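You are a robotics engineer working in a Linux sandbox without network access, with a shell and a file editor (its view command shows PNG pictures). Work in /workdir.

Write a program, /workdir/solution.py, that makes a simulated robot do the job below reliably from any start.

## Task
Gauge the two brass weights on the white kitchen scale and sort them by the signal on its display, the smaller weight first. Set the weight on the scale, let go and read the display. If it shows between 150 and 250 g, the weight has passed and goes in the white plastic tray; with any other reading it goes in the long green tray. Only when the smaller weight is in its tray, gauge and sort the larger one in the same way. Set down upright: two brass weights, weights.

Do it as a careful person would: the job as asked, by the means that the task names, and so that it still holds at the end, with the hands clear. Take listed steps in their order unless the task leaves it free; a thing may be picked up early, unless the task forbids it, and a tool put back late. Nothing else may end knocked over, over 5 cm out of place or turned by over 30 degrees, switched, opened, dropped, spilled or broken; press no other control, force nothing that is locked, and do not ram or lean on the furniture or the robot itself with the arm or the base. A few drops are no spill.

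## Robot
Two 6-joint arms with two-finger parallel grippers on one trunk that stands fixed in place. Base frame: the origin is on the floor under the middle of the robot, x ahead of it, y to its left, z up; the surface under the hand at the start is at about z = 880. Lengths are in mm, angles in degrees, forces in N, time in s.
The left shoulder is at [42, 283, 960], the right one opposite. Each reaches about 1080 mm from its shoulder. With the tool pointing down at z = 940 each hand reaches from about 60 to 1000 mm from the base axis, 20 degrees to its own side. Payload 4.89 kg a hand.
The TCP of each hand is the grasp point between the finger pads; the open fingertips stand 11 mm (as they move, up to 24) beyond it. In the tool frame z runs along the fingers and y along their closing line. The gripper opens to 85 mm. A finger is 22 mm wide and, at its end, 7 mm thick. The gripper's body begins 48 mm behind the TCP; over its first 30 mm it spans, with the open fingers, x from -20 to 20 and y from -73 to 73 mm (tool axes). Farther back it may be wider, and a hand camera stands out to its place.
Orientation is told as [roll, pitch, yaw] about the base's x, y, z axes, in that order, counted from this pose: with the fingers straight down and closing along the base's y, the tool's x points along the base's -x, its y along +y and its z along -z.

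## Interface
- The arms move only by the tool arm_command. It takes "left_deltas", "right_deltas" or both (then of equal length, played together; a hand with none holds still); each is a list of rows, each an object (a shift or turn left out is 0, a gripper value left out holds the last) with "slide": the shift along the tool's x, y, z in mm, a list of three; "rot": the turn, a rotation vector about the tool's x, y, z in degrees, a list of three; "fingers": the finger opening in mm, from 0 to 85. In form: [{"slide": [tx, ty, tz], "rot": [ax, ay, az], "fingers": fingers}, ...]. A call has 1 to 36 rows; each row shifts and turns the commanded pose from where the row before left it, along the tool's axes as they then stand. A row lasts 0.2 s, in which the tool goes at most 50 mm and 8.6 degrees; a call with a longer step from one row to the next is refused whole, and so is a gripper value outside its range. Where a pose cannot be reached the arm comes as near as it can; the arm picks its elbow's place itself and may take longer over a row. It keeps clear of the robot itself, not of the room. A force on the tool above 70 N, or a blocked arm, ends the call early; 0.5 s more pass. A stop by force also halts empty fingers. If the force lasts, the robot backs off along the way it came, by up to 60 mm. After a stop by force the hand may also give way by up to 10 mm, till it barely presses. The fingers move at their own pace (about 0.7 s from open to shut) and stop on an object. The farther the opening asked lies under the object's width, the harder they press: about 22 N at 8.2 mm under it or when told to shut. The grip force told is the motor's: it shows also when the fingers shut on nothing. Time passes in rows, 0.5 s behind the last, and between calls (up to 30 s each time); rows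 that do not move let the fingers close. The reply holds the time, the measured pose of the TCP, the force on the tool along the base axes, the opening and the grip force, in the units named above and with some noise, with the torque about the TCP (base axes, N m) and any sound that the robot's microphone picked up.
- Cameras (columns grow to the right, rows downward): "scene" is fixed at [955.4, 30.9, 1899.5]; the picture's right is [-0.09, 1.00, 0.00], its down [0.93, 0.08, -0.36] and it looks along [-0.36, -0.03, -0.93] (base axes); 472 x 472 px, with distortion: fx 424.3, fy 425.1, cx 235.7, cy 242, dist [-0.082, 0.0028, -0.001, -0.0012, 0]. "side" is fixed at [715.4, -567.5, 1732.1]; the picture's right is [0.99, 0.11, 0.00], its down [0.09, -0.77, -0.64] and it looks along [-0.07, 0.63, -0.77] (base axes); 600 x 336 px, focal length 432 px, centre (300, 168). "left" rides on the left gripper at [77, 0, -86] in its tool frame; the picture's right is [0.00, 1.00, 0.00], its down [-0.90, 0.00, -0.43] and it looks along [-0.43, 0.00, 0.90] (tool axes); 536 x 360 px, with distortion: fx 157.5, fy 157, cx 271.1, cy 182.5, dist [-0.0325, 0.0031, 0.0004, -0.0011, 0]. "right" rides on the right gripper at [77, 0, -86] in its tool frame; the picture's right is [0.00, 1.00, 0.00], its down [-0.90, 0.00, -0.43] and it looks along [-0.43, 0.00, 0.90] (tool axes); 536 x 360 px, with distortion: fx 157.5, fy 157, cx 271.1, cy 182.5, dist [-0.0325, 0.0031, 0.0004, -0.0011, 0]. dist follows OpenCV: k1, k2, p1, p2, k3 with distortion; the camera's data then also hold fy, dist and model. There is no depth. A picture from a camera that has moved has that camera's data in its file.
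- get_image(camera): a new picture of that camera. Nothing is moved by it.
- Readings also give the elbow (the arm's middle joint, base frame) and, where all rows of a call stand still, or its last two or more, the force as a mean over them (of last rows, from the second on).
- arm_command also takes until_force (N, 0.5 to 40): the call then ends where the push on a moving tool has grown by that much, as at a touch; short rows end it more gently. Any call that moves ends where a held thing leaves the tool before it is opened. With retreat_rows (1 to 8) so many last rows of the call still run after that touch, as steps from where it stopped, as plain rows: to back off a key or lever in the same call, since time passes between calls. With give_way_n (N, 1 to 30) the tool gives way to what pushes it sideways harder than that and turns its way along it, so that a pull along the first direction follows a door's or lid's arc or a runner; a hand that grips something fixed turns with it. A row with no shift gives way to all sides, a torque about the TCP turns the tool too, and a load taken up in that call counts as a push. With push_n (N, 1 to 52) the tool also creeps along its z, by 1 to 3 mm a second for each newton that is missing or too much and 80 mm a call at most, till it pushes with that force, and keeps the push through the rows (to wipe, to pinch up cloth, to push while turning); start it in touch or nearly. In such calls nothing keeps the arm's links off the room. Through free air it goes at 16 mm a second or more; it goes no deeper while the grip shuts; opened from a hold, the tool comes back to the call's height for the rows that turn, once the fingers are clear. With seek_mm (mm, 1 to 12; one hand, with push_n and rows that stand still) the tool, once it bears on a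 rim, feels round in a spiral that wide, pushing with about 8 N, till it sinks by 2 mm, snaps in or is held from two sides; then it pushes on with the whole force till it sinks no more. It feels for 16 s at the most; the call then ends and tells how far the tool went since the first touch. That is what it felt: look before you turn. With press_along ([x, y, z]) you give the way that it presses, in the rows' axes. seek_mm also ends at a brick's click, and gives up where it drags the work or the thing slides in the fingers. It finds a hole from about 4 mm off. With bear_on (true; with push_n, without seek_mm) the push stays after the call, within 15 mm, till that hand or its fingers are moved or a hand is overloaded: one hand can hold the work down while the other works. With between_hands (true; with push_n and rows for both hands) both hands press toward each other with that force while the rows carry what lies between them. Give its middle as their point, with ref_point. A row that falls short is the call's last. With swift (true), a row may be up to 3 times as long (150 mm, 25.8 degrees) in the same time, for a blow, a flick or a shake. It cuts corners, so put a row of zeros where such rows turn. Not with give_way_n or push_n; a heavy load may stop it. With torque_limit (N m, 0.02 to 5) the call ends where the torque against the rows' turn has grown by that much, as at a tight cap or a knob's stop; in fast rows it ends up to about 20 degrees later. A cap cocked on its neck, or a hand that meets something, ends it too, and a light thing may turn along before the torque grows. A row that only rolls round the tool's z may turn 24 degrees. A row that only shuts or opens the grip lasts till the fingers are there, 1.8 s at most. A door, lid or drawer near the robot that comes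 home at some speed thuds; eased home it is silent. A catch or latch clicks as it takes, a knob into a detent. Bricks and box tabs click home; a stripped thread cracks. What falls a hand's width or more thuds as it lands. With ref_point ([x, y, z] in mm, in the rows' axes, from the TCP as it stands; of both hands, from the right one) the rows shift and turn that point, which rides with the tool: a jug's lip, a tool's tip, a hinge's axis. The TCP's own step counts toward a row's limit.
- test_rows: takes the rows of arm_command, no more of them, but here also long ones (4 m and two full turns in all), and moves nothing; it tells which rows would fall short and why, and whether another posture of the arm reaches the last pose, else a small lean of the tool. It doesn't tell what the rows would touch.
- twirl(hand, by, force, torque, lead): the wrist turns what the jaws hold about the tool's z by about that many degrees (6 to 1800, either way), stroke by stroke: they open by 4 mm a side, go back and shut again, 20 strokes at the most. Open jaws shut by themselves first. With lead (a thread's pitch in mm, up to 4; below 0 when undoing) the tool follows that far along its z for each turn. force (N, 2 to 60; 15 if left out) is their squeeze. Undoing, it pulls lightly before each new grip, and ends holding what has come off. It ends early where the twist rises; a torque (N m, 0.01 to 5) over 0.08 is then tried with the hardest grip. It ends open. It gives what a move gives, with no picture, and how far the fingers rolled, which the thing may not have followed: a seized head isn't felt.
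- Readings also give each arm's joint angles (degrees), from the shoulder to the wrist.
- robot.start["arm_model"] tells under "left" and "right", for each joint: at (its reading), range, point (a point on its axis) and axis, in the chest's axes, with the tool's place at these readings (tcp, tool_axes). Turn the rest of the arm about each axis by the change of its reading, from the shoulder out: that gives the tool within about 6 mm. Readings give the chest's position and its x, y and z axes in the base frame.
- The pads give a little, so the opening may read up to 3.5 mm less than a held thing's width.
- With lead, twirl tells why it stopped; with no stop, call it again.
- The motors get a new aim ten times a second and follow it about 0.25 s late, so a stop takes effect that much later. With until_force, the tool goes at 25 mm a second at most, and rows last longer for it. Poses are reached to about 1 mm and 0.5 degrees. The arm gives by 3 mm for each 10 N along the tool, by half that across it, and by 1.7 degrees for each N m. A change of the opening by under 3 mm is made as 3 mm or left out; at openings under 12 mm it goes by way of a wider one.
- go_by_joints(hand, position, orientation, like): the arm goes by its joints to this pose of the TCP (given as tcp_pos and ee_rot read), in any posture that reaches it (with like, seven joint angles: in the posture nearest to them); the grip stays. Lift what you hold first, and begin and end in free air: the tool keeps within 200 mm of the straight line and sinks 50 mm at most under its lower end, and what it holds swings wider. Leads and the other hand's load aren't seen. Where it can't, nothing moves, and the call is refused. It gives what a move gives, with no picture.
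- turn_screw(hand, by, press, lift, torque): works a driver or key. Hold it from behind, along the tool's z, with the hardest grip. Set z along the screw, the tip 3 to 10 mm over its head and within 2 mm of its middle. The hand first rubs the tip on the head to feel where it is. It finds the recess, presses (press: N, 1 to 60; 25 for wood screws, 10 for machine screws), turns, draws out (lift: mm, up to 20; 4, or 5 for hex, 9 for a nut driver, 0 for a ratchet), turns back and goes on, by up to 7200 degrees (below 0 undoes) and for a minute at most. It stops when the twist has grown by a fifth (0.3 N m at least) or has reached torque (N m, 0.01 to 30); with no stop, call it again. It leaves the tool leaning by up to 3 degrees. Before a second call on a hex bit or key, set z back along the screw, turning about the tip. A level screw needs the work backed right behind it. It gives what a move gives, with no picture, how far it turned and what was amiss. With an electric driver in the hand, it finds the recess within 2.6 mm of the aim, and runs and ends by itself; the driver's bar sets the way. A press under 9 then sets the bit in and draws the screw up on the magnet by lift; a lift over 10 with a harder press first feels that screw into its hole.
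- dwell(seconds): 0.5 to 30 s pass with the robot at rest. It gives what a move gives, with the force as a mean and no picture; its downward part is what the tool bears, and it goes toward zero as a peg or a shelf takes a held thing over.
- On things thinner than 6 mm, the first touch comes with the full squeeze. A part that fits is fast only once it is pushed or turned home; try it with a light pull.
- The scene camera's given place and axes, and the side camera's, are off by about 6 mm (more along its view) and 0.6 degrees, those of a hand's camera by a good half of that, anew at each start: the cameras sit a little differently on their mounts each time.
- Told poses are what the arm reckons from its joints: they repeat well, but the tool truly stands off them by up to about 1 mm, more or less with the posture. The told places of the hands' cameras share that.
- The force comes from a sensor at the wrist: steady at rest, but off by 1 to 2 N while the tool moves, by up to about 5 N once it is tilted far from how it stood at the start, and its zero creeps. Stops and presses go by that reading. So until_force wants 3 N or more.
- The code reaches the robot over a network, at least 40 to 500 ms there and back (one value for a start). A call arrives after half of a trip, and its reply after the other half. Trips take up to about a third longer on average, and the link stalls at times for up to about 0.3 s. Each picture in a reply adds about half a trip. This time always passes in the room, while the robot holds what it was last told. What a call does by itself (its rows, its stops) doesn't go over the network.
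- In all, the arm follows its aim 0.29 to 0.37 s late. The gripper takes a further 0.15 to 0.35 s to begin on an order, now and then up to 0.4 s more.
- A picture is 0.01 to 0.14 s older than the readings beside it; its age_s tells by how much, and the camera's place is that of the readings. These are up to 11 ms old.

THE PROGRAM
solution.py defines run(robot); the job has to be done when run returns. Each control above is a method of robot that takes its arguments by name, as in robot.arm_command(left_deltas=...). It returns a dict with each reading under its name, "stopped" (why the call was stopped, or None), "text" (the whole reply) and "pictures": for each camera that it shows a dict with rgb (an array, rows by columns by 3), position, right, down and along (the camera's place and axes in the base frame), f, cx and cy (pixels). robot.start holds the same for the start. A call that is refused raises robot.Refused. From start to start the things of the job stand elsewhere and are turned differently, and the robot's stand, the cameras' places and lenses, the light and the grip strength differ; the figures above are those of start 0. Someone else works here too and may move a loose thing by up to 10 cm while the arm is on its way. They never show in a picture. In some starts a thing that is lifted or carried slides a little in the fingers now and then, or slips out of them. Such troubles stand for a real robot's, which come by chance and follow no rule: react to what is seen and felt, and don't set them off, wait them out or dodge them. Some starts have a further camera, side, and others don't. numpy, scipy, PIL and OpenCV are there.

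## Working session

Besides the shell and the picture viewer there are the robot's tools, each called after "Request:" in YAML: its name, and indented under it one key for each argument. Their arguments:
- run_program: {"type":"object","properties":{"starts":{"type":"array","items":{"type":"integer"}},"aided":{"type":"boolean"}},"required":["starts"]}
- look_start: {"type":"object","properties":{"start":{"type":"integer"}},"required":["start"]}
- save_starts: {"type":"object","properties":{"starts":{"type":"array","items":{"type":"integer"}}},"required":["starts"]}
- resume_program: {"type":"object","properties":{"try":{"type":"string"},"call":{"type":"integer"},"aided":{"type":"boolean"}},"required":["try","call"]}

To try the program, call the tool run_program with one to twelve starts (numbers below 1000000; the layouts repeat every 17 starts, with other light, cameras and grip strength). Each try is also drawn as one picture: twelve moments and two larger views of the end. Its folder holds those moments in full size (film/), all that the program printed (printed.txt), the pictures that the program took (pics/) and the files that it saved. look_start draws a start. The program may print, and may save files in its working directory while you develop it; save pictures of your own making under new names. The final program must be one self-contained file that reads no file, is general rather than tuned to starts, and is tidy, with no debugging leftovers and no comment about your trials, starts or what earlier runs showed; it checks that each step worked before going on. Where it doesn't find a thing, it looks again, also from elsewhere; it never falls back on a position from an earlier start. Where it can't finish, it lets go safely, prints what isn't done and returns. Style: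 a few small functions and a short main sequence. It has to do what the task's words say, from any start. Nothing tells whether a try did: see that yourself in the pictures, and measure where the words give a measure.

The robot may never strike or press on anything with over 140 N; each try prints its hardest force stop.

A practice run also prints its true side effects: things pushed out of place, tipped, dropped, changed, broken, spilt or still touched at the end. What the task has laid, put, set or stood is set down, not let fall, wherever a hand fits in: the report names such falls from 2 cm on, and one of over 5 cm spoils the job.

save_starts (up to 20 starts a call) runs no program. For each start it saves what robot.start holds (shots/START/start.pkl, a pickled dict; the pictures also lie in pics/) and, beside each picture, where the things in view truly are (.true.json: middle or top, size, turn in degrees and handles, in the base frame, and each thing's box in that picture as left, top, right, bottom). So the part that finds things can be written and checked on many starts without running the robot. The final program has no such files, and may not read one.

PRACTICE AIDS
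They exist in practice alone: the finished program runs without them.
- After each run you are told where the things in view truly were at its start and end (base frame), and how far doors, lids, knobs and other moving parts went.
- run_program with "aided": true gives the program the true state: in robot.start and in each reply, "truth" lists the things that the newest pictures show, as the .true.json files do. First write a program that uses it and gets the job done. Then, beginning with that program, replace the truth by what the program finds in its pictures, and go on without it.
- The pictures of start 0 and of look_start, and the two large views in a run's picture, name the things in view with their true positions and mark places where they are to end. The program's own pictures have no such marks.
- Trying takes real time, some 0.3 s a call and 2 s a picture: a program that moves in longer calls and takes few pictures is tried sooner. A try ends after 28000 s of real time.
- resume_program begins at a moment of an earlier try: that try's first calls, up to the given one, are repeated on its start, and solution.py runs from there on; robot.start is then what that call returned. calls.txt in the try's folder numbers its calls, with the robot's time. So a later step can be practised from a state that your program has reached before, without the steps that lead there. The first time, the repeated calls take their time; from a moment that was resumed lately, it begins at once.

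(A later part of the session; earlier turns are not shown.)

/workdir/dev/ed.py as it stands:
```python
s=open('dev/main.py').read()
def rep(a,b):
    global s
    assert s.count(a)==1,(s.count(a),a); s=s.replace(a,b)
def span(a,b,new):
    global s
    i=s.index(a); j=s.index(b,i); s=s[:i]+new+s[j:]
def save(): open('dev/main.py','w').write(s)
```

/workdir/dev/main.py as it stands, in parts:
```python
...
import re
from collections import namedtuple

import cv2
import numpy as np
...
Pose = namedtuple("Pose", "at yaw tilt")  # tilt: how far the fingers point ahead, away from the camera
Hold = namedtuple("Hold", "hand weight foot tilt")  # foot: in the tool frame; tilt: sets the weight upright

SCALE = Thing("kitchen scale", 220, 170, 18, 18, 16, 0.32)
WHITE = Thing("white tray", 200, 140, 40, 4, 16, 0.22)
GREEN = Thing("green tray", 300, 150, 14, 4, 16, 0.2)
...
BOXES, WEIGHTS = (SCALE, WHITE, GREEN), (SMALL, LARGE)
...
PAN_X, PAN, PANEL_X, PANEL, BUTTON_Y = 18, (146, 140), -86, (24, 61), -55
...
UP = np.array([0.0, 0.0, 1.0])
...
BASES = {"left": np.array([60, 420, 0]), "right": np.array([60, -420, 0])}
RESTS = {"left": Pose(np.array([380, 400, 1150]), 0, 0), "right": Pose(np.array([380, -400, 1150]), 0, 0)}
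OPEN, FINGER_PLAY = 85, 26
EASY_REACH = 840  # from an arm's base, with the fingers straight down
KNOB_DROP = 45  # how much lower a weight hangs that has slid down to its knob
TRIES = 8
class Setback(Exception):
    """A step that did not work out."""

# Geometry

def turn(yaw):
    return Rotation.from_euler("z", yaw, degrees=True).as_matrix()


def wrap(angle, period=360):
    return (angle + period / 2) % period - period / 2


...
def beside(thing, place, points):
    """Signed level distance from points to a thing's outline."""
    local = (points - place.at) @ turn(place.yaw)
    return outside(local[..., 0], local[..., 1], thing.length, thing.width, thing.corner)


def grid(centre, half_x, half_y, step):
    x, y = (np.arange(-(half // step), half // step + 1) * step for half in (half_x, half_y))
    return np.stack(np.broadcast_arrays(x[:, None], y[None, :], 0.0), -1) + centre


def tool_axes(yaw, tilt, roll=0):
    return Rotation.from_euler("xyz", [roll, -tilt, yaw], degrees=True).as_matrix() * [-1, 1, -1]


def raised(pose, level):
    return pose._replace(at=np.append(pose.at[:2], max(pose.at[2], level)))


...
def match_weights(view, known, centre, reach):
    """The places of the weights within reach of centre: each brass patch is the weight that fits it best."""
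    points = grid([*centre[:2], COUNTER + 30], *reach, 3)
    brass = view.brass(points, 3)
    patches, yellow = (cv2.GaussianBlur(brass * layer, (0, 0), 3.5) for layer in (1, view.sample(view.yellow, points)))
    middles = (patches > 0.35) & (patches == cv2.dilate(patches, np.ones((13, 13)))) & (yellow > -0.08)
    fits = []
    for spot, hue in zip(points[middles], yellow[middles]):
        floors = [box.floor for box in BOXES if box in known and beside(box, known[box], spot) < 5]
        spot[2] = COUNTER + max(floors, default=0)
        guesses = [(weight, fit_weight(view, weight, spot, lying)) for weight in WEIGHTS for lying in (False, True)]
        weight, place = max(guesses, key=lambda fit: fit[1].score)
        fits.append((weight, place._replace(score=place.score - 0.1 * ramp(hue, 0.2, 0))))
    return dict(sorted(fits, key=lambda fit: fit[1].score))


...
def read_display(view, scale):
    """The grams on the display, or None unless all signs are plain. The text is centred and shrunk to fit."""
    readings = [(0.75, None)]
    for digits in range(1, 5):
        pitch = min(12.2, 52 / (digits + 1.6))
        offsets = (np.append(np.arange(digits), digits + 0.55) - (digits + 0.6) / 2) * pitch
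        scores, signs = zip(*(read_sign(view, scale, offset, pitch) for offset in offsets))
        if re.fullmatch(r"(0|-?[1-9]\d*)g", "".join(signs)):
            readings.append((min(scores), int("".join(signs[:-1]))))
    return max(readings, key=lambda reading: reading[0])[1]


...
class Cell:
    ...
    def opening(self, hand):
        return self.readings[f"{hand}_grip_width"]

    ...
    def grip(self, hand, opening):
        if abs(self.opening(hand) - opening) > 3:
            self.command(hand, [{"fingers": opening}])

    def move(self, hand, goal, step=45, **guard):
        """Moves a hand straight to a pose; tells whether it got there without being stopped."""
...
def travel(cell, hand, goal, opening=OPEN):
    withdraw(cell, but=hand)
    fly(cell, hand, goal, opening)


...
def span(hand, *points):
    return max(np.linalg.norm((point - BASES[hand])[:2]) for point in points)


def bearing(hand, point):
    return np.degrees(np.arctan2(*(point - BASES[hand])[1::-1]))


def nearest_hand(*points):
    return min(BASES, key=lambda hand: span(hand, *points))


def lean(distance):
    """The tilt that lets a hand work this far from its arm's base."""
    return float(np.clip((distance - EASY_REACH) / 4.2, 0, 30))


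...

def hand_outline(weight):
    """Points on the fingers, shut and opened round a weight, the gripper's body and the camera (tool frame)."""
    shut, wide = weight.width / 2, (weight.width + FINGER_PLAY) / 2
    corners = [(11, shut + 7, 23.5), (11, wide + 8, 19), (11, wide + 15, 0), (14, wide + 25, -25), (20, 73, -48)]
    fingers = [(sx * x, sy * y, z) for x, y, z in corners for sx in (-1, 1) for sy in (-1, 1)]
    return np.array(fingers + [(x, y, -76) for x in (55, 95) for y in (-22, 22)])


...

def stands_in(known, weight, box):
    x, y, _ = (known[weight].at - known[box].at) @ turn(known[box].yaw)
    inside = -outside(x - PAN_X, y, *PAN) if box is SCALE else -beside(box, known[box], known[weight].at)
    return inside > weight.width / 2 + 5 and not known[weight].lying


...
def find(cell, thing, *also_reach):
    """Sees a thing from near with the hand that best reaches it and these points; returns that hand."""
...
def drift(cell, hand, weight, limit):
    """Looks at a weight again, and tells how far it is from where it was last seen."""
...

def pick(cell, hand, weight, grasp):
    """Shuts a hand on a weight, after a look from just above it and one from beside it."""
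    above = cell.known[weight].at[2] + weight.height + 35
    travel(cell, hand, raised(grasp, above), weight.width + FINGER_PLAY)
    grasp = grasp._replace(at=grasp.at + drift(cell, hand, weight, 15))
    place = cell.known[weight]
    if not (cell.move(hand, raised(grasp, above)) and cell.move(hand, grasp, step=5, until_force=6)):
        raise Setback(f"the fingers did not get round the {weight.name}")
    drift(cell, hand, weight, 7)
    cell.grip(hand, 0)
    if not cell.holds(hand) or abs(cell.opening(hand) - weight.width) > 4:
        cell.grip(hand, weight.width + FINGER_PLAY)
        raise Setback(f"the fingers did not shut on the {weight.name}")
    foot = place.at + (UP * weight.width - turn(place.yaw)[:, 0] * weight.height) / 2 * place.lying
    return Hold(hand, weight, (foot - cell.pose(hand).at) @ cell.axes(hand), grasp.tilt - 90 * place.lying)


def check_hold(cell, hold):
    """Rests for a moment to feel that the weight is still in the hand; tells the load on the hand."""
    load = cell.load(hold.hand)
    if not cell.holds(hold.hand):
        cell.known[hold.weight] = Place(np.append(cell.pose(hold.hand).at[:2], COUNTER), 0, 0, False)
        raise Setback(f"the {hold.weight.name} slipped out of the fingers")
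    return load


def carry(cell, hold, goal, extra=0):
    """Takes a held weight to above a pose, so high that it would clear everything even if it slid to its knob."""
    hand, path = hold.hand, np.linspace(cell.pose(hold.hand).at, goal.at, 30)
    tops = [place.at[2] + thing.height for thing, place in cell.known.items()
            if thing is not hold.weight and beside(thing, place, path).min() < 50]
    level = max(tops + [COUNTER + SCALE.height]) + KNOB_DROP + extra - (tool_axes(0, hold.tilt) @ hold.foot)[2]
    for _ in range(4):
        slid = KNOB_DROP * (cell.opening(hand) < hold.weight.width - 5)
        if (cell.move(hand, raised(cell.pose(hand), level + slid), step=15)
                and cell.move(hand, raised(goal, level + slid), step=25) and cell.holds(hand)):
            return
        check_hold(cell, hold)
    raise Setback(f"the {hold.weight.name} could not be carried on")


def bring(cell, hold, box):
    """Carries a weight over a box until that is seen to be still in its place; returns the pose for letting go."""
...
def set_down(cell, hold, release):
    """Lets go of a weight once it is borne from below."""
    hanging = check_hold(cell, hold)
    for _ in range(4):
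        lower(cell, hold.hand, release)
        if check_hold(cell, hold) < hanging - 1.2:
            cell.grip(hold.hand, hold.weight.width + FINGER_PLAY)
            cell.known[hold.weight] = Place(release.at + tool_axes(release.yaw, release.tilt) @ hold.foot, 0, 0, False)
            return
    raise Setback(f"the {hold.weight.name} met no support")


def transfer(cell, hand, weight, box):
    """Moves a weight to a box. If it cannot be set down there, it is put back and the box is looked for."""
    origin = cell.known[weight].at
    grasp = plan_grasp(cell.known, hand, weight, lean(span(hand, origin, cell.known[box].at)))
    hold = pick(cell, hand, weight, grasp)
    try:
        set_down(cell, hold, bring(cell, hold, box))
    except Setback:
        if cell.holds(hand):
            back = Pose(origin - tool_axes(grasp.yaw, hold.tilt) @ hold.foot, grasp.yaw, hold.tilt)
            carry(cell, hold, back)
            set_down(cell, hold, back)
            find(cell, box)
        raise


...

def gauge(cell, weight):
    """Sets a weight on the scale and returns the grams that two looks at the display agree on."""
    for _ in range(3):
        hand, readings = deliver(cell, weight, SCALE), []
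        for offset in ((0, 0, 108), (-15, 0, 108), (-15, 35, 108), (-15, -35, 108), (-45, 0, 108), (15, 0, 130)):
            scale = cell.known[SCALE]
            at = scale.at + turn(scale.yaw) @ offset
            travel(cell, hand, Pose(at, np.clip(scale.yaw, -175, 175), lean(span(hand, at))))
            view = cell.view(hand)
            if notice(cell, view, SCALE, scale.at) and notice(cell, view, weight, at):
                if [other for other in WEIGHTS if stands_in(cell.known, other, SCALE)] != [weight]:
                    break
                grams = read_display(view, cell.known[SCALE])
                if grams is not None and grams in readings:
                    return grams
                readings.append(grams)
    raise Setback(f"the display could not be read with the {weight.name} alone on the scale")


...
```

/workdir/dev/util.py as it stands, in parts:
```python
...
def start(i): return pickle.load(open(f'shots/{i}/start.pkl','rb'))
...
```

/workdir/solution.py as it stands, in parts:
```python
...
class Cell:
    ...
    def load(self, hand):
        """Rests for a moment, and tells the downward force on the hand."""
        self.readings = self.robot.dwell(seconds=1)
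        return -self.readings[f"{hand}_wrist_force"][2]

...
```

```bash
cd /workdir && ls runs/013_start16; sed -n 48,66p runs/013_start16/calls.txt | cut -c1-200; cat dev/sumr.py; cat dev/show.py; cat dev/base.py | head -60
```

```text
calls.txt
film
film.png
log.pkl
pics
printed.txt
solution.py
trace.txt
48 84.6 s arm_command
49 85.6 s arm_command
50 85.7 s get_image
51 88.4 s arm_command
52 88.5 s get_image
53 90.1 s arm_command
54 91.9 s arm_command
55 93.5 s dwell
56 94.4 s arm_command
57 96.4 s arm_command
58 97.5 s arm_command
59 97.6 s get_image
60 100.2 s arm_command
61 103.1 s arm_command
62 104.3 s arm_command
63 105.3 s arm_command
64 106.3 s arm_command
65 107.8 s arm_command
66 110.9 s arm_command
import sys,re,glob
for d in sorted(glob.glob(f'runs/{sys.argv[1]}*'),key=lambda d:int(d.split('start')[1])):
    try: L=open(d+'/trace.txt').read().split('\n')
    except FileNotFoundError: continue
    print('==',d,len(L),'lines'); tag=''
    for i,l in enumerate(L):
        if ' pic ' in l: tag=l.split(' pic ')[1]
        m=re.search(r'see (\w+) (\w+) \w+ \[.*?\] \S+ (\S+) (LYING)? ?err (\[.*?\]) (\S+)',l)
        if m:
            e=eval(m[5]); n=(e[0]**2+e[1]**2)**.5; sc=float(m[3]); lim=30 if 'scene' in tag else 9 if m[1]=='box' else 6
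            thr={'kitchen':.16,'white':.11,'green':.1}.get(m[2],.55 if m[1]=='drift' else .65)
            if m[4] or (sc>=thr and (n>lim or abs(e[2])>3)) or (m[1]=='drift' and sc<.7) or (m[1]=='box' and 'bring' in tag and sc<2*thr): print('  ',tag,'|',l[:130])
        elif 'stopped' in l and 'changed by as much' not in l or 'short' in l or 'read None' in l: print('  ',l[:230])
import sys; sys.path.insert(0,'dev')
from util import *
L=pickle.load(open(f'runs/{sys.argv[1]}/log.pkl','rb')); ks=list(map(int,sys.argv[2:]))
sheet([label(L[k]['pic']['rgb'],f"{k} {L[k]['cam']} {L[k]['tag']}") for k in ks],2 if len(ks)<5 else 3,'dev/m1.png')
import numpy as np, cv2, pickle
from scipy.spatial.transform import Rotation as Rot
R0=np.diag([-1.,1,-1])
def ori(yaw=0,tilt=0): return Rot.from_euler('xyz',[0,-tilt,yaw],degrees=True).as_matrix()@R0
class Rig:
    def __init__(s,robot): s.r=robot; s.now=robot.start; s.truth={}; s.note(robot.start)
    def note(s,rep):
        if 'left_tcp_pos' in rep: s.now=rep
        tr=rep.get('truth')
        if tr:
            if isinstance(tr,dict): tr=tr.get('things',tr)
            for t in tr:
                s.truth[t['name']+('' if 'centre' in t else ' top')]=t
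        return rep
    def pose(s,h): return np.array(s.now[h+'_tcp_pos']),Rot.from_euler('xyz',s.now[h+'_ee_rot'],degrees=True).as_matrix()@R0
    def rows(s,h,p,R,step=40,fingers=None):
        p0,Ra=s.pose(h); R=Ra if R is None else R
        rv=Rot.from_matrix(Ra.T@R).as_rotvec()
        n=max(1,int(np.ceil(max(np.linalg.norm(p-p0)/step,np.degrees(np.linalg.norm(rv))/7))))
        out=[]
        for k in range(n):
            Rk=Ra@Rot.from_rotvec(rv*k/n).as_matrix()
            row={'slide':(Rk.T@(p-p0)/n).tolist(),'rot':np.degrees(rv/n).tolist()}
            if fingers is not None: row['fingers']=fingers
            out.append(row)
        return out
    def go(s,h,p,R=None,step=40,fingers=None,**kw):
        p=np.array(p,float)
        rep=s.note(s.r.arm_command(**{h+'_deltas':s.rows(h,p,R,step,fingers)},**kw))
        if rep['stopped'] and 'changed by' not in rep['stopped']: print('go',h,p.round(1),'->',rep[h+'_tcp_pos'],rep[h+'_ee_rot'],'F',rep[h+'_wrist_force'],'w',rep[h+'_grip_width'],rep[h+'_finger_force'],'stop',rep['stopped'],'t',rep['time_s'],list(rep.get('pictures',{})))
        return rep
    def grip(s,h,w):
        rep=s.note(s.r.arm_command(**{h+'_deltas':[{'fingers':w}]}))

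        return rep
    def pic(s,c):
        rep=s.note(s.r.get_image(camera=c)); return rep['pictures'][c]
```

```bash
cd /workdir && python3 -c "
import pickle
s=pickle.load(open('shots/0/start.pkl','rb'))
for h in ('left','right'):
    m=s['arm_model'][h]
    print(m.keys() if isinstance(m,dict) else type(m))
    for j in m.get('joints',[]): print(j)
    print(m.get('tcp'))
"; grep -rl test_rows dev/*.py runs/*/solution.py | head; cat runs/013_start16/printed.txt
```

```text
dict_keys(['at', 'range', 'point', 'axis', 'slides', 'tcp', 'tool_axes'])
[514.4, 223.4, 237.1]
dict_keys(['at', 'range', 'point', 'axis', 'slides', 'tcp', 'tool_axes'])
[551.5, -275.5, 166.8]
runs/002_start0/solution.py
Setback: the smaller weight slipped out of the fingers.
Setback: the left hand did not get to its place.
Setback: the left hand did not get to its place.
Setback: the left hand did not get to its place.
Setback: the left hand did not get to its place.
Setback: the left hand did not get to its place.
Setback: the left hand did not get to its place.
Setback: the left hand did not get to its place.
Not done: sorting the smaller weight and sorting the larger weight; the smaller weight could not be stood in place on the white tray.
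```

```bash
cd /workdir && python3 -c "
import pickle
s=pickle.load(open('shots/0/start.pkl','rb'))
for h in ('left','right'):
    m=s['arm_model'][h]
    for k,v in m.items(): print(k,v)
"; grep -n -B3 -A6 test_rows runs/002_start0/solution.py | head -40; head -c 2500 runs/002_start0/printed.txt; sed -n 90,104p runs/013_start16/trace.txt | cut -c1-260
```

```text
at [7.69, -1.55, 0.0, 83.58, 81.99, 89.99, 7.69]
range [[-170.0, 170.0], [-95.0, 112.0], [0.0, 0.0], [2.0, 164.0], [-66.0, 273.0], [-170.0, 170.0], [-175.0, 175.0]]
point [[60.0, 420.0, 0.0], [41.5, 283.2, 0.0], [41.5, 283.2, 0.0], [47.7, 414.6, 424.8], [432.4, 362.7, 479.2], [415.4, 236.8, 479.2], [514.4, 223.4, 379.2]]
axis [[0.0, 0.0, -1.0], [0.1338, 0.991, 0.0], [0.0, 0.0, 0.0], [0.1338, 0.991, 0.0], [-0.1338, -0.991, 0.0], [0.991, -0.1338, -0.0006], [0.0007, 0.0002, 1.0]]
slides [False, False, False, False, False, False, False]
tcp [514.4, 223.4, 237.1]
tool_axes [[-1.0, -0.0001, 0.0007], [-0.0001, 1.0, -0.0002], [-0.0007, -0.0002, -1.0]]
at [1.21, 0.37, 0.0, 91.99, 92.38, 89.99, 1.19]
range [[-170.0, 170.0], [-95.0, 112.0], [0.0, 0.0], [2.0, 164.0], [-66.0, 273.0], [-170.0, 170.0], [-175.0, 175.0]]
point [[60.0, -420.0, 0.0], [57.1, -282.0, 0.0], [57.1, -282.0, 0.0], [62.6, -412.9, 425.0], [454.2, -404.6, 408.9], [451.5, -277.7, 408.9], [551.5, -275.5, 308.9]]
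axis [[0.0, 0.0, 1.0], [-0.0212, 0.9998, 0.0], [0.0, 0.0, 0.0], [-0.0212, 0.9998, 0.0], [0.0212, -0.9998, 0.0], [-0.9998, -0.0212, -0.0003], [0.0003, 0.0002, -1.0]]
slides [False, False, False, False, False, False, False]
tcp [551.5, -275.5, 166.8]
tool_axes [[-1.0, -0.0005, -0.0003], [-0.0005, 1.0, 0.0002], [0.0003, 0.0002, -1.0]]
41-    T=g.truth
42-    pan=np.array(T['kitchen scale pan top']['top'])
43-    tray=np.array(T['sponge dish top']['top']); tub=np.array(T['tablet tub top']['top'])
44:    rep=robot.test_rows(right_deltas=g.rows('right',np.array([990,60,910.]),ori(0,0))); print(rep)
45:    rep=robot.test_rows(right_deltas=g.rows('right',np.array([900,-100,910.]),ori(20,20))); print(rep)
46-    rep=robot.get_image(camera='left'); print({k:v for k,v in rep.items() if k not in('pictures','truth')})
47-    for h,name,dest,D,zg in (('left','two hundred gram weight',tub,31,25),('right','five hundred gram weight',tray+[-15,-60,0],42,28)):
48-        c=np.array(T[name]['centre']); c[2]=880
49-        yaw=-20 if h=='left' else 20
50-        R=ori(yaw,20)
51-        g.go(h,c+[0,0,150],ori(0,0)); g.pic(h)
<class 'list'> [{'name': 'two hundred gram weight', 'centre': [576.0, 70.0, 903.0], 'size': [31.0, 31.0, 45.0], 'yaw': 168.0, 'tilt': 0, 'foot_top_z': [880.0, 925.0]}, {'name': 'kitchen scale pan', 'top': [688.0, -66.0, 898.0], 'size': [146.0, 140.0], 'yaw': -90.0}, {'name': 'tablet tub', 'top': [737.0, 233.0, 884
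{'stopped': None, 'text': 'right hand would fall short: row 11, 12, 13, 14, 15 (row 11: joint 3 at its end (1 is at the shoulder); short by 16.0 mm and 0.0 degrees; no clear posture reaches the last pose from here)', 'right hand would fall short': 'row 11, 12, 13, 14, 15 (row 11: joint 3 at its end (1 is at the shoulder); short by 16.0 mm and 0.0 degrees; no clear posture reaches the last pose from here)', 'truth': [{'name': 'two hundred gram weight', 'centre': [576.0, 70.0, 903.0], 'size': [31.0, 31.0, 45.0], 'yaw': 168.0, 'tilt': 0, 'foot_top_z': [880.0, 925.0]}, {'name': 'kitchen scale pan', 'top': [688.0, -66.0, 898.0], 'size': [146.0, 140.0], 'yaw': -90.0}, {'name': 'tablet tub', 'top': [737.0, 233.0, 884.0], 'size': [194.0, 134.0], 'yaw': -9.0}, {'name': 'five hundred gram weight', 'centre': [545.0, -237.0, 911.0], 'size': [42.0, 42.0, 61.0], 'yaw': 84.0, 'tilt': 0, 'foot_top_z': [880.0, 941.0]}, {'name': 'sponge dish', 'top': [925.0, -26.0, 884.0], 'size': [292.0, 142.0], 'yaw': -90.0}, {'name': 'kitchen scale tare button', 'centre': [584.0, -121.0, 899.0], 'handles': [[584.0, -121.0, 901.0]], 'moves': 'slides', 'axis': [0.0, 0.0, -1.0], 'now': -0.0, 'shut_open': [0.0, 2.0]}, {'name': 'kitchen scale', 'centre': [670.0, -66.0, 889.0], 'size': [170.0, 220.0, 18.0], 'yaw': -90.0, 'tilt': 0, 'foot_top_z': [880.0, 898.0]}, {'name': 'tablet tub', 'centre': [737.0, 233.0, 900.0], 'size': [200.0, 140.0, 40.0], 'yaw': -9.0, 'tilt': 0, 'foot_top_z': [880.0, 920.0]}], 'pictures': {}}
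{'stopped': None, 'text': 'every row is in reach', 'every row is in reach': '', 'truth': [{'name': 'two hundred gram weight', 'centre': [576.0, 70.0, 903.0], 'size': [31.0, 31.0, 45.0], 'yaw': 168.0, 'tilt': 0, 'foot_top_z': [880.0, 925.0]}, {'name': 'kitchen scale pan', 'top': [688.0, -66.0, 898.0], 'size': [146.0, 140.0], 'yaw': -90.0}, {'name': 'tablet tub', 'top': [737.0, 233.0, 884.0], 'size': [194.0, 134.0], 'yaw': -9.0}, {'name': 'five hundred gram weight', 'centre': [545.0, -237.0, 911.0], 'size': [42.0, 42.0, 61.0], 'yaw': 84.0, 'tilt': 0, 'foot_top_z': [880.0, 941.0]}, {'name': 'sponge dish', 'top': [925.0, -26.0, 884.0], 'size': [292.0, 142.0], 'yaw': -90.0}, 100 arm left 1 [685.2, -212.8, 1050.0] [0.2, -18.4, -40.9] F [0.2, 1.0, 0.5] w 56.7 0.0 
103 arm left 17 [704.5, -212.3, 1024.6] [-0.3, -25.5, 30.6] F [0.4, 1.7, 1.0] w 56.7 0.0 
104 arm left 7 [703.8, -211.3, 1023.0] [-0.3, -25.8, 31.7] F [0.8, 1.2, 0.9] w 56.7 0.1 
105 arm left 7 [703.3, -210.1, 1022.7] [-0.5, -25.8, 33.0] F [0.2, 1.7, 0.8] w 56.7 0.0 
106 arm left 7 [702.3, -210.0, 1022.5] [-0.6, -25.8, 33.5] F [0.5, 1.3, 0.6] w 56.7 0.1 
108 arm left 1 [702.3, -209.1, 1022.5] [-0.5, -25.8, 33.5] F [0.6, 1.2, 0.7] w 85.2 0.1 
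111 arm left 12 [670.9, -261.0, 1049.7] [0.5, -24.4, -43.9] F [0.2, 0.9, 0.0] w 85.2 0.0 
111 pic 15 left find
111   see box kitchen scale [805.0, 12.0, 880.0] 115.0 0.15  err [135.0, 140.0, 0.0] 115.0
111   see weight smaller weight [719.0, -211.0, 898.0] -105 0.80 LYING err [-3.0, 0.0, 3.0] True
111   see weight larger weight [572.0, -350.0, 880.0] 0 0.85  err [-0.0, 3.0, 0.0] False
114 arm left 1 [671.0, -261.4, 1049.4] [0.4, -24.4, -43.8] F [0.2, 1.0, 0.2] w 57.3 0.0 
117 arm left 17 [697.5, -232.8, 1025.7] [-0.6, -27.6, 26.1] F [0.1, 1.0, 1.1] w 57.3 0.2 
118 arm left 7 [696.2, -231.6, 1024.5] [-0.5, -27.6, 27.1] F [0.1, 1.8, 0.8] w 57.3 0.0 
118 arm left 7 [696.8, -230.4, 1024.5] [-0.6, -27.6, 27.6] F [0.3, 1.6, 1.1] w 57.3 0.1 
```

```bash
cd /workdir && cp dev/main.py dev/main_v1.py && cat > dev/e1.py <<'EOF'
import sys; sys.path.insert(0,'dev')
from ed import *
rep('''Hold = namedtuple("Hold", "hand weight foot tilt")  # foot: in the tool frame; tilt: sets the weight upright
''','''# A hand takes a weight of this width at the pose grasp; it sets it down on foot, with this tilt and near this yaw.
Hold = namedtuple("Hold", "hand weight width grasp foot yaw tilt")
''')
rep('''OPEN, FINGER_PLAY = 85, 26
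''','''OPEN, FINGER_PLAY, MOST_YAW = 85, 24, 135
''')
rep("beside(box, known[box], spot) < 5]","beside(box, known[box], spot) < 8]")
span('def hand_outline','def stands_in','''def hand_outline(width):
    """Points on the fingers, shut and opened round a width, the gripper's body and the camera (tool frame)."""
    shut, wide = width / 2, (width + FINGER_PLAY) / 2
    corners = [(11, shut + 7, 23.5), (11, wide + 8, 19), (11, wide + 15, 0), (14, wide + 25, -25), (20, 73, -48)]
    fingers = [(sx * x, sy * y, z) for x, y, z in corners for sx in (-1, 1) for sy in (-1, 1)]
    return np.array(fingers + [(x, y, -76) for x in (55, 95) for y in (-22, 22)])


def merit(known, hold, pose, level):
    """How good a pose is for handling a weight at this level: clear of other things, and within reach."""
    points, gap = pose.at + hand_outline(hold.width) @ tool_axes(pose.yaw, pose.tilt).T, 15
    for thing, place in known.items():
        top = place.at[2] + thing.height
        if thing is not hold.weight and top > level + 2:
            aside = beside(thing, place, points)
            aside = np.abs(aside + 4) - 4 if thing in (WHITE, GREEN) else aside
            gap = min(gap, np.maximum(aside, 3 * (points[:, 2] - top)).min())
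    wrist = pose.at - 260 * tool_axes(pose.yaw, pose.tilt)[:, 2]
    return gap - 0.3 * max(span(hold.hand, wrist) - EASY_REACH, 0) - max(abs(pose.yaw) - MOST_YAW, 0)


def standing_holds(hand, weight, place, goal):
    """The ways to take a standing weight to a goal, with their costs. The fingertips stay clear of its support."""
    tilt = lean(span(hand, place.at, goal))
    sine, cosine = np.sin(np.radians(tilt)), np.cos(np.radians(tilt))
    for swing, lift in product(range(-80, 81, 10), (0, 7, 14)):
        yaw = bearing(hand, place.at) + swing
        grasp = Pose(place.at + turn(yaw) @ [-8 * sine, 0, 6 + 23.5 * cosine + 11 * sine + lift], yaw, tilt)
        hold = Hold(hand, weight, weight.width, grasp, in_tool(grasp, place.at), bearing(hand, goal), tilt)
        yield hold, 0.03 * abs(swing) + 0.6 * lift


def lying_holds(hand, weight, place):
    """The ways to take a lying weight: from over its knob to tip it up, or else to turn its knob to the robot."""
    axis, radius = turn(place.yaw)[:, 0], weight.width / 2
    for swing in (0, 90, 180, 270):
        yaw, width = wrap(place.yaw + 180 + swing), weight.height if swing % 180 else weight.width
        body = place.at - axis * 0.08 * weight.height * (swing % 180 == 0)
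        grasp = Pose(body + turn(yaw) @ [0.58 * (radius - 30), 0, 30], yaw, 30)
        if swing:
            yield Hold(hand, weight, width, grasp, in_tool(grasp, place.at), wrap(swing), 30), 7
        else:
            foot = in_tool(grasp, place.at + UP * radius - axis * weight.height / 2)
            yield Hold(hand, weight, width, grasp, foot, np.copysign(60, BASES[hand][1]), -55), 0


def plan_hold(known, hand, weight, box):
    place = known[weight]
    holds = lying_holds(hand, weight, place) if place.lying else standing_holds(hand, weight, place, known[box].at)
    return max(((merit(known, hold, hold.grasp, place.at[2]) - cost, hold) for hold, cost in holds), key=first)[1]


def plan_release(known, hold, box):
    """The pose that sets a held weight on the scale's pan, or as near a tray's middle as there is room."""
    place, options = known[box], []
    offsets = [[PAN_X, 0, box.floor]] if box is SCALE else grid(UP * box.floor, box.length / 2 - 40, 20, 20)
    for offset, yaw in product(np.reshape(offsets, (-1, 3)), range(-MOST_YAW, MOST_YAW + 1, 15)):
        spot = place.at + turn(place.yaw) @ offset
        pose = Pose(spot - tool_axes(yaw, hold.tilt) @ hold.foot, yaw, hold.tilt)
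        crowding = sum(max(hold.weight.width / 2 + 10 - beside(other, known[other], spot), 0)
                       for other in WEIGHTS if other is not hold.weight)
        cost = crowding + 0.03 * abs(wrap(yaw - hold.yaw)) + 0.05 * np.linalg.norm(offset[:2])
        options.append((merit(known, hold, pose, spot[2]) - cost, pose))
    return max(options, key=first)[1]


''')
rep('''def raised(pose, level):''','''def in_tool(pose, point):
    return (point - pose.at) @ tool_axes(pose.yaw, pose.tilt)


def raised(pose, level):''')
rep('''from collections import namedtuple
''','''from collections import namedtuple
from itertools import product
''')
rep('''# Geometry

''','''def first(pair):
    return pair[0]


# Geometry

''')
rep("return max(readings, key=lambda reading: reading[0])[1]","return max(readings, key=first)[1]")
span('def pick(','def check_hold','''def pick(cell, hold):
    """Shuts a hand on a weight, after a look from just above it and one from beside it; returns the hand's pose."""
    hand, weight = hold.hand, hold.weight
    above = cell.known[weight].at[2] + weight.height + 35
    travel(cell, hand, raised(hold.grasp, above), hold.width + FINGER_PLAY)
    grasp = hold.grasp._replace(at=hold.grasp.at + drift(cell, hand, weight, 15))
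    if not (cell.move(hand, raised(grasp, above)) and cell.move(hand, grasp, step=5, until_force=6)):
        raise Setback(f"the fingers did not get round the {weight.name}")
    drift(cell, hand, weight, 7)
    cell.grip(hand, 0)
    if not cell.holds(hand) or abs(cell.opening(hand) - hold.width) > 4:
        cell.grip(hand, hold.width + FINGER_PLAY)
        raise Setback(f"the fingers did not shut on the {weight.name}")
    return grasp


''')
rep("cell.opening(hand) < hold.weight.width - 5","cell.opening(hand) < hold.width - 5")
rep("cell.grip(hold.hand, hold.weight.width + FINGER_PLAY)","cell.grip(hold.hand, hold.width + FINGER_PLAY)")
span('def transfer(','def gauge','''def transfer(cell, weight, box):
    """Moves a weight to a box. If it cannot be set down there, it is put back and the box is looked for."""
    hold = plan_hold(cell.known, nearest_hand(cell.known[weight].at, cell.known[box].at), weight, box)
    origin = pick(cell, hold)
    try:
        set_down(cell, hold, bring(cell, hold, box))
    except Setback:
        if cell.holds(hold.hand):
            carry(cell, hold, origin)
            set_down(cell, hold, origin)
            find(cell, box)
        raise
    return hold.hand


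def deliver(cell, weight, box):
    """Sets a weight down in a box and sees that it stands there. One that lies is first stood up on the scale."""
    for _ in range(TRIES):
        try:
            find(cell, weight, cell.known[box].at)
            hand = transfer(cell, weight, SCALE if cell.known[weight].lying else box)
            hand = find(cell, weight, cell.pose(hand).at)
            if stands_in(cell.known, weight, box):
                return hand
        except Setback as setback:
            print(f"Setback: {setback}.")
            if any(map(cell.holds, BASES)):
                raise
    raise Setback(f"the {weight.name} could not be stood in place on the {box.name}")


''')
rep("np.clip(scale.yaw, -175, 175)","np.clip(scale.yaw, -MOST_YAW, MOST_YAW)")
save()
EOF
python3 dev/e1.py && cat dev/main.py dev/wrap.py > solution.py && python3 -c "import solution" && echo ok
```

```text
ok
```

Request:
resume_program:
  try: "013_start16"
  call: 57
  aided: true

```text
start 16: the program ran to its end; ended at 380 s after 170 calls; force stops 0; side effects: none; picture: runs/014_start16/film.png
truly, at the start (base frame, mm): two hundred gram weight middle [538.0, 23.0, 903.0], turned -24.0 degrees; kitchen scale pan top [688.0, -127.0, 898.0], turned -90.0 degrees; tablet tub top [783.0, 221.0, 884.0], turned -163.0 degrees; five hundred gram weight middle [572.0, -353.0, 911.0], turned -30.0 degrees; sponge dish top [930.0, -177.0, 884.0], turned -82.0 degrees; kitchen scale tare button middle [584.0, -182.0, 899.0], slid to -0.0 (shut 0.0, open 2.0); kitchen scale middle [670.0, -127.0, 889.0], turned -90.0 degrees; tablet tub middle [783.0, 221.0, 900.0], turned -163.0 degrees
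truly, at the end (base frame, mm): two hundred gram weight middle [780.0, 218.0, 907.0], turned -81.0 degrees; kitchen scale pan top [688.0, -127.0, 898.0], turned -90.0 degrees; tablet tub top [783.0, 221.0, 884.0], turned -163.0 degrees; five hundred gram weight middle [935.0, -180.0, 915.0], turned -15.0 degrees; sponge dish top [930.0, -177.0, 884.0], turned -82.0 degrees; kitchen scale tare button middle [584.0, -182.0, 899.0], slid to -0.0 (shut 0.0, open 2.0)
truly, parts that move: kitchen scale tare button slides from 0 (shut) to 2 (open) mm: -0 at the start, -0 to -0 on the way, -0 at the end; soap dispenser pump slides from 0 (shut) to 13 (open) mm: -0 at the start, -0 to -0 on the way, -0 at the end; dishwasher door turns from 0 (shut) to 89 (open) degrees: -0 at the start, -0 to -0 on the way, -0 at the end
Setback: the smaller weight is no longer where it was.
Setback: the smaller weight slipped out of the fingers.
Setback: the smaller weight slipped out of the fingers.
The smaller weight read 200 g and stands in the white tray.
Setback: the larger weight slipped out of the fingers.
The larger weight read 500 g and stands in the green tray.
```

```bash
cd /workdir && grep -v "see box\|pic " runs/014_start16/trace.txt | cut -c1-170 | sed -n 1,140p
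```

```text
100 arm left 16 [379.6, 399.2, 1149.9] [-0.1, -0.1, -0.1] F [-0.1, 0.3, 0.1] w 84.9 0.1 
100   see weight smaller weight [724.0, -227.0, 898.0] -105 0.68 LYING err [2.0, -16.0, 3.0] True
100   see weight larger weight [574.0, -371.0, 880.0] 0 0.86  err [2.0, -18.0, 0.0] False
100   see weight smaller weight [724.0, -227.0, 898.0] -105 0.68 LYING err [2.0, -16.0, 3.0] True
100   see weight larger weight [574.0, -371.0, 880.0] 0 0.86  err [2.0, -18.0, 0.0] False
111 arm right 10 [641.5, -80.7, 1050.1] [0.2, -11.8, 24.2] F [-0.4, 1.0, -0.8] w 85.2 0.0 
115 arm right 10 [379.6, -399.9, 1148.9] [0.1, -0.3, 0.2] F [-0.8, 0.9, -0.1] w 85.2 0.0 
118 arm left 11 [755.3, 137.2, 1049.2] [0.2, -11.6, -16.7] F [0.1, 0.8, 0.5] w 84.9 0.0 
122 arm left 11 [380.0, 400.3, 1146.5] [-0.1, -0.7, 0.0] F [0.1, 0.9, 0.5] w 84.9 0.1 
123 arm left 1 [380.6, 400.6, 1150.0] [-0.1, 0.3, 0.0] F [0.3, 0.6, 0.2] w 84.9 0.0 
126 arm right 14 [916.9, -121.6, 1050.9] [0.2, -22.5, 14.7] F [0.4, 1.7, -1.0] w 85.2 0.1 
129 arm right 5 [704.7, -159.5, 1050.0] [-0.1, -12.7, 16.1] F [0.3, 1.6, -0.2] w 85.2 0.1 
129   see weight smaller weight [721.0, -211.0, 898.0] -105 0.83 LYING err [-1.0, 0.0, 3.0] True
132 arm right 1 [705.0, -159.5, 1049.7] [-0.1, -12.4, 16.1] F [0.5, 1.8, -0.5] w 55.2 0.1 
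134 arm right 9 [720.2, -215.3, 1010.3] [0.0, -29.8, 74.9] F [0.4, 1.8, -2.0] w 55.2 0.1 
135 arm right 1 [719.9, -215.7, 977.7] [0.1, -30.1, 75.3] F [0.1, 2.2, -1.3] w 55.2 0.1 
135   see drift smaller weight [722.0, -214.0, 898.0] -105 0.88 LYING err [0.0, -3.0, 3.0] True
136 arm right 1 [720.4, -218.8, 977.9] [0.1, -30.0, 74.7] F [-0.1, 2.4, -2.1] w 55.2 0.0 
139 arm right 10 [720.8, -218.6, 928.3] [0.1, -30.0, 75.1] F [0.8, 1.7, -1.4] w 55.2 0.1 
139   see drift smaller weight [725.0, -202.0, 898.0] 75 0.82 LYING err [3.0, 9.0, 3.0] True
141 arm right 2 [719.6, -218.7, 1009.5] [-0.4, -30.0, 75.4] F [-0.1, 2.1, -2.5] w 55.2 0.0 
142 arm right 1 [719.9, -218.7, 1010.0] [-0.4, -30.0, 75.4] F [0.2, 2.4, -3.3] w 85.2 0.2 
145 arm right 9 [701.4, -147.5, 1050.0] [-0.2, -11.9, 17.2] F [0.3, 1.0, -0.7] w 85.2 0.1 
145   see weight smaller weight [721.0, -210.0, 898.0] -105 0.82 LYING err [-1.0, 1.0, 3.0] True
148 arm right 1 [701.3, -147.4, 1050.1] [-0.2, -11.9, 17.3] F [0.2, 0.9, -0.7] w 55.2 0.0 
150 arm right 9 [719.7, -214.2, 1010.1] [0.1, -30.2, 74.8] F [0.2, 2.4, -2.1] w 55.2 0.1 
151 arm right 1 [719.7, -214.9, 977.7] [0.2, -30.2, 74.7] F [0.5, 2.0, -1.4] w 55.2 0.2 
151   see drift smaller weight [722.0, -214.0, 898.0] -105 0.88 LYING err [0.0, -3.0, 3.0] True
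152 arm right 1 [720.6, -218.5, 978.0] [0.2, -29.7, 75.2] F [-0.2, 2.3, -2.6] w 55.2 0.0 
155 arm right 11 [721.4, -218.9, 928.2] [-0.3, -30.0, 75.1] F [-0.4, 2.3, -1.8] w 55.2 0.1 
155   see drift smaller weight [722.0, -215.0, 898.0] -105 0.85 LYING err [0.0, -4.0, 3.0] True
158 arm right 1 [721.1, -219.4, 928.2] [-0.3, -30.0, 75.1] F [-0.1, 1.3, -2.0] w 30.3 28.2 
159 arm right 3 [720.9, -218.9, 971.4] [0.2, -29.9, 74.9] F [0.7, 2.0, -4.4] w 30.3 28.2 
164 arm right 23 [697.8, -148.6, 971.9] [0.2, 43.7, -42.3] F [-0.3, -0.2, -1.7] w 0.0 20.8 stopped in row 21 (right hand): the held thing left the tool; the commanded pos
165 dwell [(0.5, 84.9), (-1.8, 0.0)]
166 arm right 1 [697.8, -148.7, 1010.2] [0.3, 43.7, -42.2] F [-0.6, -0.7, -2.0] w 0.0 20.4 
168 arm right 1 [697.8, -148.6, 1010.2] [0.3, 43.8, -42.2] F [-0.7, -0.7, -1.9] w 84.9 0.0 
172 arm right 13 [670.0, -84.2, 1049.8] [0.0, -11.7, 23.5] F [0.3, 1.8, -0.5] w 84.9 0.1 
172   see weight smaller weight [714.0, -163.0, 898.0] 0 0.91  err [-0.0, 1.0, 0.0] False
174 arm right 1 [670.1, -84.2, 1049.8] [0.0, -11.7, 23.4] F [0.6, 1.7, -0.5] w 54.9 0.1 
176 arm right 3 [713.3, -162.7, 1010.2] [-0.1, 0.0, 21.5] F [-0.3, 0.7, 0.1] w 54.9 0.1 
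177 arm right 1 [713.9, -163.0, 978.7] [-0.2, 0.0, 21.5] F [-0.2, 0.1, 0.1] w 54.9 0.1 
177   see drift smaller weight [714.0, -165.0, 898.0] 0 0.94  err [-0.0, -1.0, 0.0] False
180 arm right 11 [713.2, -165.0, 926.3] [-0.2, 0.0, 21.5] F [0.1, 0.7, -0.1] w 54.9 0.0 
180   see drift smaller weight [714.0, -164.0, 898.0] 0 0.96  err [-0.0, 0.0, 0.0] False
182 arm right 1 [713.3, -164.8, 926.6] [-0.1, -0.1, 21.5] F [-0.3, -0.5, -0.7] w 30.3 27.2 
184 arm right 4 [713.0, -164.4, 973.4] [-0.1, -0.2, 21.5] F [-1.2, 0.1, -0.4] w 30.9 0.0 
184 arm right 2 [710.0, -160.0, 972.1] [0.0, -0.1, 22.5] F [-0.2, 0.6, -0.4] w 0.0 21.2 stopped in row 1 (right hand): the held thing left the tool; the commanded pose is
186 dwell [(0.4, 84.9), (-0.5, 0.0)]
187 arm right 1 [709.6, -160.2, 1010.1] [0.0, -0.1, 22.6] F [-0.4, 0.4, -0.5] w 0.0 21.4 
189 arm right 1 [709.7, -160.2, 1010.1] [0.0, -0.1, 22.6] F [-0.3, 0.4, -0.5] w 84.9 0.1 
190 arm right 2 [684.5, -94.8, 1050.0] [-0.1, -12.1, 21.6] F [0.6, 1.3, -1.2] w 84.9 0.1 
190   see weight smaller weight [713.0, -145.0, 898.0] 0 0.94  err [-0.0, -0.0, 0.0] False
193 arm right 1 [684.6, -94.8, 1050.1] [-0.1, -12.2, 21.6] F [-0.2, 1.1, -0.6] w 54.9 0.1 
194 arm right 2 [712.2, -145.1, 1010.0] [0.2, 0.2, 23.0] F [0.2, 1.1, 0.3] w 55.2 0.0 
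195 arm right 1 [713.3, -145.2, 977.5] [-0.1, 0.0, 23.0] F [0.2, 0.8, -0.4] w 54.9 0.0 
195   see drift smaller weight [713.0, -146.0, 898.0] 0 0.94  err [-0.0, -1.0, 0.0] False
198 arm right 11 [712.8, -146.4, 928.6] [-0.1, 0.0, 22.5] F [-0.5, 0.9, 0.1] w 54.9 0.0 
198   see drift smaller weight [712.0, -146.0, 898.0] 0 0.95  err [-1.0, -1.0, 0.0] False
200 arm right 1 [712.8, -146.4, 928.5] [-0.1, 0.0, 22.5] F [-0.4, 0.9, 0.0] w 30.3 27.6 
202 arm right 3 [712.7, -146.5, 972.7] [-0.1, 0.1, 22.5] F [0.0, 0.3, -2.4] w 30.3 28.1 
203 arm right 2 [687.8, -127.8, 972.2] [0.2, -0.3, 30.0] F [0.4, 0.2, -2.2] w 30.3 27.7 
205 dwell [(0.5, 84.9), (-2.4, 30.3)]
210 arm right 22 [688.0, -127.9, 928.8] [-0.2, 0.1, 30.0] F [0.0, 0.9, -2.3] w 30.3 27.7 stopped in row 21 (right hand): the force on the tool changed by as much as was a
211 arm right 1 [688.1, -127.9, 928.7] [-0.1, 0.1, 30.0] F [-0.4, 0.7, 2.0] w 30.3 27.6 
213 dwell [(0.6, 84.9), (2.2, 30.3)]
215 arm right 1 [687.9, -128.0, 928.7] [-0.1, 0.1, 29.9] F [0.1, 0.9, -0.1] w 54.9 0.0 
216 arm right 2 [687.7, -127.9, 1008.4] [-0.1, 0.1, 29.9] F [0.3, 1.0, -0.8] w 54.9 0.0 
217 arm right 1 [687.7, -127.9, 1008.8] [-0.1, 0.1, 29.9] F [0.3, 1.3, -0.9] w 85.2 0.1 
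218 arm right 2 [658.8, -64.2, 1049.3] [0.1, -11.9, 25.1] F [0.2, 0.8, -1.0] w 85.2 0.0 
218   see weight smaller weight [688.0, -128.0, 898.0] 0 0.93  err [0.0, 0.0, 0.0] False
221 arm right 4 [669.6, -127.7, 1010.0] [0.2, 0.0, 0.0] F [0.0, 0.7, -0.7] w 85.2 0.1 
222 arm right 1 [669.8, -127.3, 988.7] [0.2, 0.1, 0.0] F [0.2, 0.4, -0.6] w 85.2 0.1 
222   see weight smaller weight [687.0, -128.0, 898.0] 0 0.94  err [-1.0, -0.0, 0.0] False
222   read 200
224 arm right 1 [670.3, -126.9, 1009.6] [-0.3, 0.1, 0.0] F [0.1, 0.4, -0.9] w 85.2 0.1 
226 arm right 1 [654.5, -127.9, 1009.9] [0.2, -0.1, 0.0] F [0.1, 1.1, 0.1] w 85.2 0.1 
226 arm right 1 [655.7, -127.0, 988.7] [-0.2, 0.0, 0.0] F [0.3, 0.8, -0.4] w 85.2 0.0 
226   see weight smaller weight [687.0, -128.0, 898.0] 0 0.95  err [-1.0, 0.0, 0.0] False
226   read 200
229 arm right 1 [655.1, -127.3, 1009.5] [-0.2, 0.0, 0.0] F [-0.2, 0.4, -0.5] w 85.2 0.0 
231 arm right 10 [380.7, -400.4, 1149.0] [0.4, -0.4, 0.0] F [-0.4, 0.8, -0.8] w 85.2 0.1 
236 arm left 15 [641.0, -179.3, 1049.4] [0.1, -11.8, -41.1] F [0.4, 1.0, 0.3] w 84.9 0.0 
236   see weight smaller weight [687.0, -128.0, 898.0] 0 0.93  err [-1.0, -0.0, 0.0] False
240 arm left 1 [641.1, -180.1, 1049.7] [0.1, -11.8, -41.1] F [0.2, 0.7, 0.3] w 54.9 0.0 
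241 arm left 2 [686.4, -128.6, 1009.7] [-0.1, -0.4, -41.1] F [0.5, 1.0, 0.7] w 54.9 0.0 
242 arm left 1 [686.9, -128.5, 978.4] [0.1, 0.2, -41.4] F [0.4, 0.5, 0.5] w 54.9 0.0 
242   see drift smaller weight [687.0, -128.0, 898.0] 0 0.93  err [-1.0, 0.0, 0.0] False
245 arm left 11 [687.7, -127.8, 926.8] [0.1, 0.2, -41.4] F [0.6, 1.2, 0.3] w 54.9 0.0 
245   see drift smaller weight [687.0, -126.0, 898.0] 0 0.87  err [-1.0, 2.0, 0.0] False
246 arm left 1 [687.7, -127.8, 927.1] [0.1, 0.2, -41.3] F [1.0, 1.0, 0.5] w 30.3 27.5 
248 arm left 5 [687.9, -127.9, 994.4] [0.1, 0.2, -41.3] F [0.5, 0.8, -1.8] w 30.3 28.0 
252 arm left 15 [778.8, 218.3, 993.2] [0.0, -0.1, -14.9] F [0.2, 0.8, -2.0] w 30.3 27.5 
254 dwell [(-2.0, 30.3), (-0.8, 85.2)]
262 arm left 35 [779.2, 218.3, 913.4] [0.0, -0.1, -15.0] F [0.4, 1.1, -1.1] w 30.3 27.5 stopped in row 35 (left hand): the force on the tool changed by as much as was ask
263 arm left 1 [779.3, 218.3, 913.3] [0.1, -0.1, -15.0] F [0.6, 1.1, 2.4] w 30.3 28.0 
264 dwell [(3.1, 30.3), (-0.5, 85.2)]
266 arm left 1 [779.1, 218.3, 913.4] [0.0, -0.1, -15.0] F [0.5, 1.0, 0.9] w 54.9 0.1 
267 arm left 3 [779.0, 217.3, 1008.6] [0.0, -0.1, -15.0] F [0.5, 1.2, 0.1] w 54.9 0.0 
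269 arm left 1 [779.0, 217.3, 1008.9] [0.0, -0.1, -15.0] F [0.6, 1.0, 0.5] w 85.2 0.1 
270 arm left 2 [760.9, 149.9, 1049.8] [0.2, -11.8, -15.4] F [0.4, 1.4, 1.1] w 85.2 0.0 
270   see weight smaller weight [778.0, 218.0, 884.0] 0 0.92  err [-2.0, -0.0, 0.0] False
274 arm left 11 [380.9, 401.2, 1147.9] [-0.2, -0.5, -0.2] F [0.4, 0.8, -0.2] w 85.2 0.0 
275 arm left 1 [380.8, 400.5, 1150.5] [0.0, 0.2, -0.1] F [0.5, 1.4, 0.5] w 85.2 0.0 
277 arm right 6 [567.5, -301.2, 1049.9] [-0.2, -11.7, 5.6] F [0.5, 1.3, -0.7] w 85.2 0.0 
277   see weight smaller weight [432.0, -281.0, 880.0] 95 0.45 LYING err [-348.0, -499.0, -4.0] False
277   see weight larger weight [571.0, -351.0, 880.0] 0 0.89  err [-1.0, 2.0, 0.0] False
283 arm right 1 [567.5, -301.4, 1050.0] [-0.1, -12.0, 5.5] F [0.4, 1.3, -0.8] w 66.3 0.1 
284 arm right 2 [570.3, -351.0, 1009.3] [0.3, 0.0, 7.5] F [0.0, 1.3, -0.5] w 66.3 0.0 
285 arm right 1 [571.0, -351.2, 976.4] [-0.4, 0.2, 8.0] F [0.2, 0.9, -0.4] w 66.3 0.1 
285   see drift larger weight [571.0, -353.0, 880.0] 0 0.87  err [-1.0, 0.0, 0.0] False
289 arm right 14 [571.8, -352.2, 909.1] [0.0, 0.0, 7.5] F [0.3, 0.8, 0.5] w 66.3 0.0 
289   see drift larger weight [570.0, -353.0, 880.0] 0 0.86  err [-2.0, 0.0, 0.0] False
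291 arm right 1 [571.8, -352.4, 909.4] [-0.1, -0.1, 7.5] F [0.6, 1.0, 0.1] w 41.7 28.1 
293 arm right 5 [571.6, -352.5, 972.3] [0.3, -0.4, 7.5] F [-0.3, 0.5, -0.4] w 27.9 1.6 stopped in row 5 (right hand): the held thing left the tool; the commanded pose is 
294 dwell [(0.2, 85.2), (-0.5, 0.0)]
295 arm right 1 [571.1, -352.4, 1010.1] [0.0, -0.4, 7.5] F [0.2, 0.6, -0.7] w 0.0 20.3 
297 arm right 1 [571.2, -352.3, 1010.1] [0.0, -0.5, 7.5] F [0.3, 0.2, -0.3] w 85.2 0.1 
298 arm right 2 [562.7, -282.9, 1049.9] [0.0, -12.0, 7.4] F [0.8, 0.8, -0.8] w 85.2 0.0 
298   see weight smaller weight [437.0, -398.0, 880.0] 0 0.40  err [-343.0, -616.0, -4.0] False
298   see weight larger weight [570.0, -350.0, 880.0] 0 0.86  err [-1.0, 2.0, 0.0] False
301 arm right 1 [562.8, -283.2, 1049.7] [0.1, -12.0, 7.4] F [0.7, 0.6, -0.7] w 66.0 0.1 
302 arm right 2 [569.6, -350.8, 1010.2] [0.1, 0.1, 7.9] F [0.2, 0.9, -0.6] w 66.0 0.1 
303 arm right 1 [569.9, -350.7, 976.2] [0.0, 0.1, 7.9] F [0.0, 0.4, 0.3] w 66.0 0.0 
303   see drift larger weight [570.0, -352.0, 880.0] 0 0.86  err [-1.0, 2.0, 0.0] False
307 arm right 14 [570.3, -352.0, 909.1] [-0.2, -0.2, 7.5] F [0.1, 0.4, 0.5] w 66.0 0.1 
307   see drift larger weight [570.0, -352.0, 880.0] 0 0.87  err [-1.0, 0.0, 0.0] False
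309 arm right 1 [570.5, -352.2, 909.3] [-0.2, -0.1, 7.5] F [0.2, 0.2, 0.4] w 41.7 27.5 
311 arm right 5 [570.2, -352.4, 971.5] [-0.2, -0.1, 7.5] F [0.1, 0.6, -5.4] w 41.7 27.8 
314 arm right 11 [687.4, -126.5, 973.6] [0.0, 0.1, 30.2] F [0.3, 0.1, -5.4] w 41.7 27.7 
316 dwell [(0.2, 85.2), (-5.1, 41.7)]
321 arm right 22 [688.3, -128.8, 927.2] [-0.1, 0.1, 30.2] F [1.7, 0.6, -1.8] w 41.7 27.7 stopped in row 22 (right hand): the force on the tool changed by as much as was a
322 arm right 1 [688.1, -128.3, 927.2] [-0.1, 0.1, 30.2] F [0.6, 0.9, -0.9] w 41.7 27.7 
324 dwell [(0.0, 85.2), (-0.3, 41.7)]
326 arm right 1 [688.1, -128.4, 927.2] [0.0, 0.1, 30.2] F [0.4, 0.7, -0.1] w 66.0 0.0 
328 arm right 2 [687.9, -128.9, 1007.8] [0.0, 0.1, 30.2] F [0.4, 1.0, -1.0] w 66.0 0.2 
329 arm right 1 [688.3, -128.4, 1010.6] [0.0, 0.1, 30.2] F [0.4, 0.0, -0.9] w 66.0 0.1 
330 arm right 1 [688.3, -128.5, 1010.6] [0.0, 0.1, 30.2] F [0.5, 0.2, -0.9] w 85.2 0.2 
331 arm right 2 [658.6, -64.2, 1050.3] [0.1, -11.9, 24.6] F [0.4, 1.1, -0.4] w 85.2 0.0 
331   see weight larger weight [689.0, -128.0, 898.0] 0 0.94  err [0.0, 0.0, 0.0] False
```

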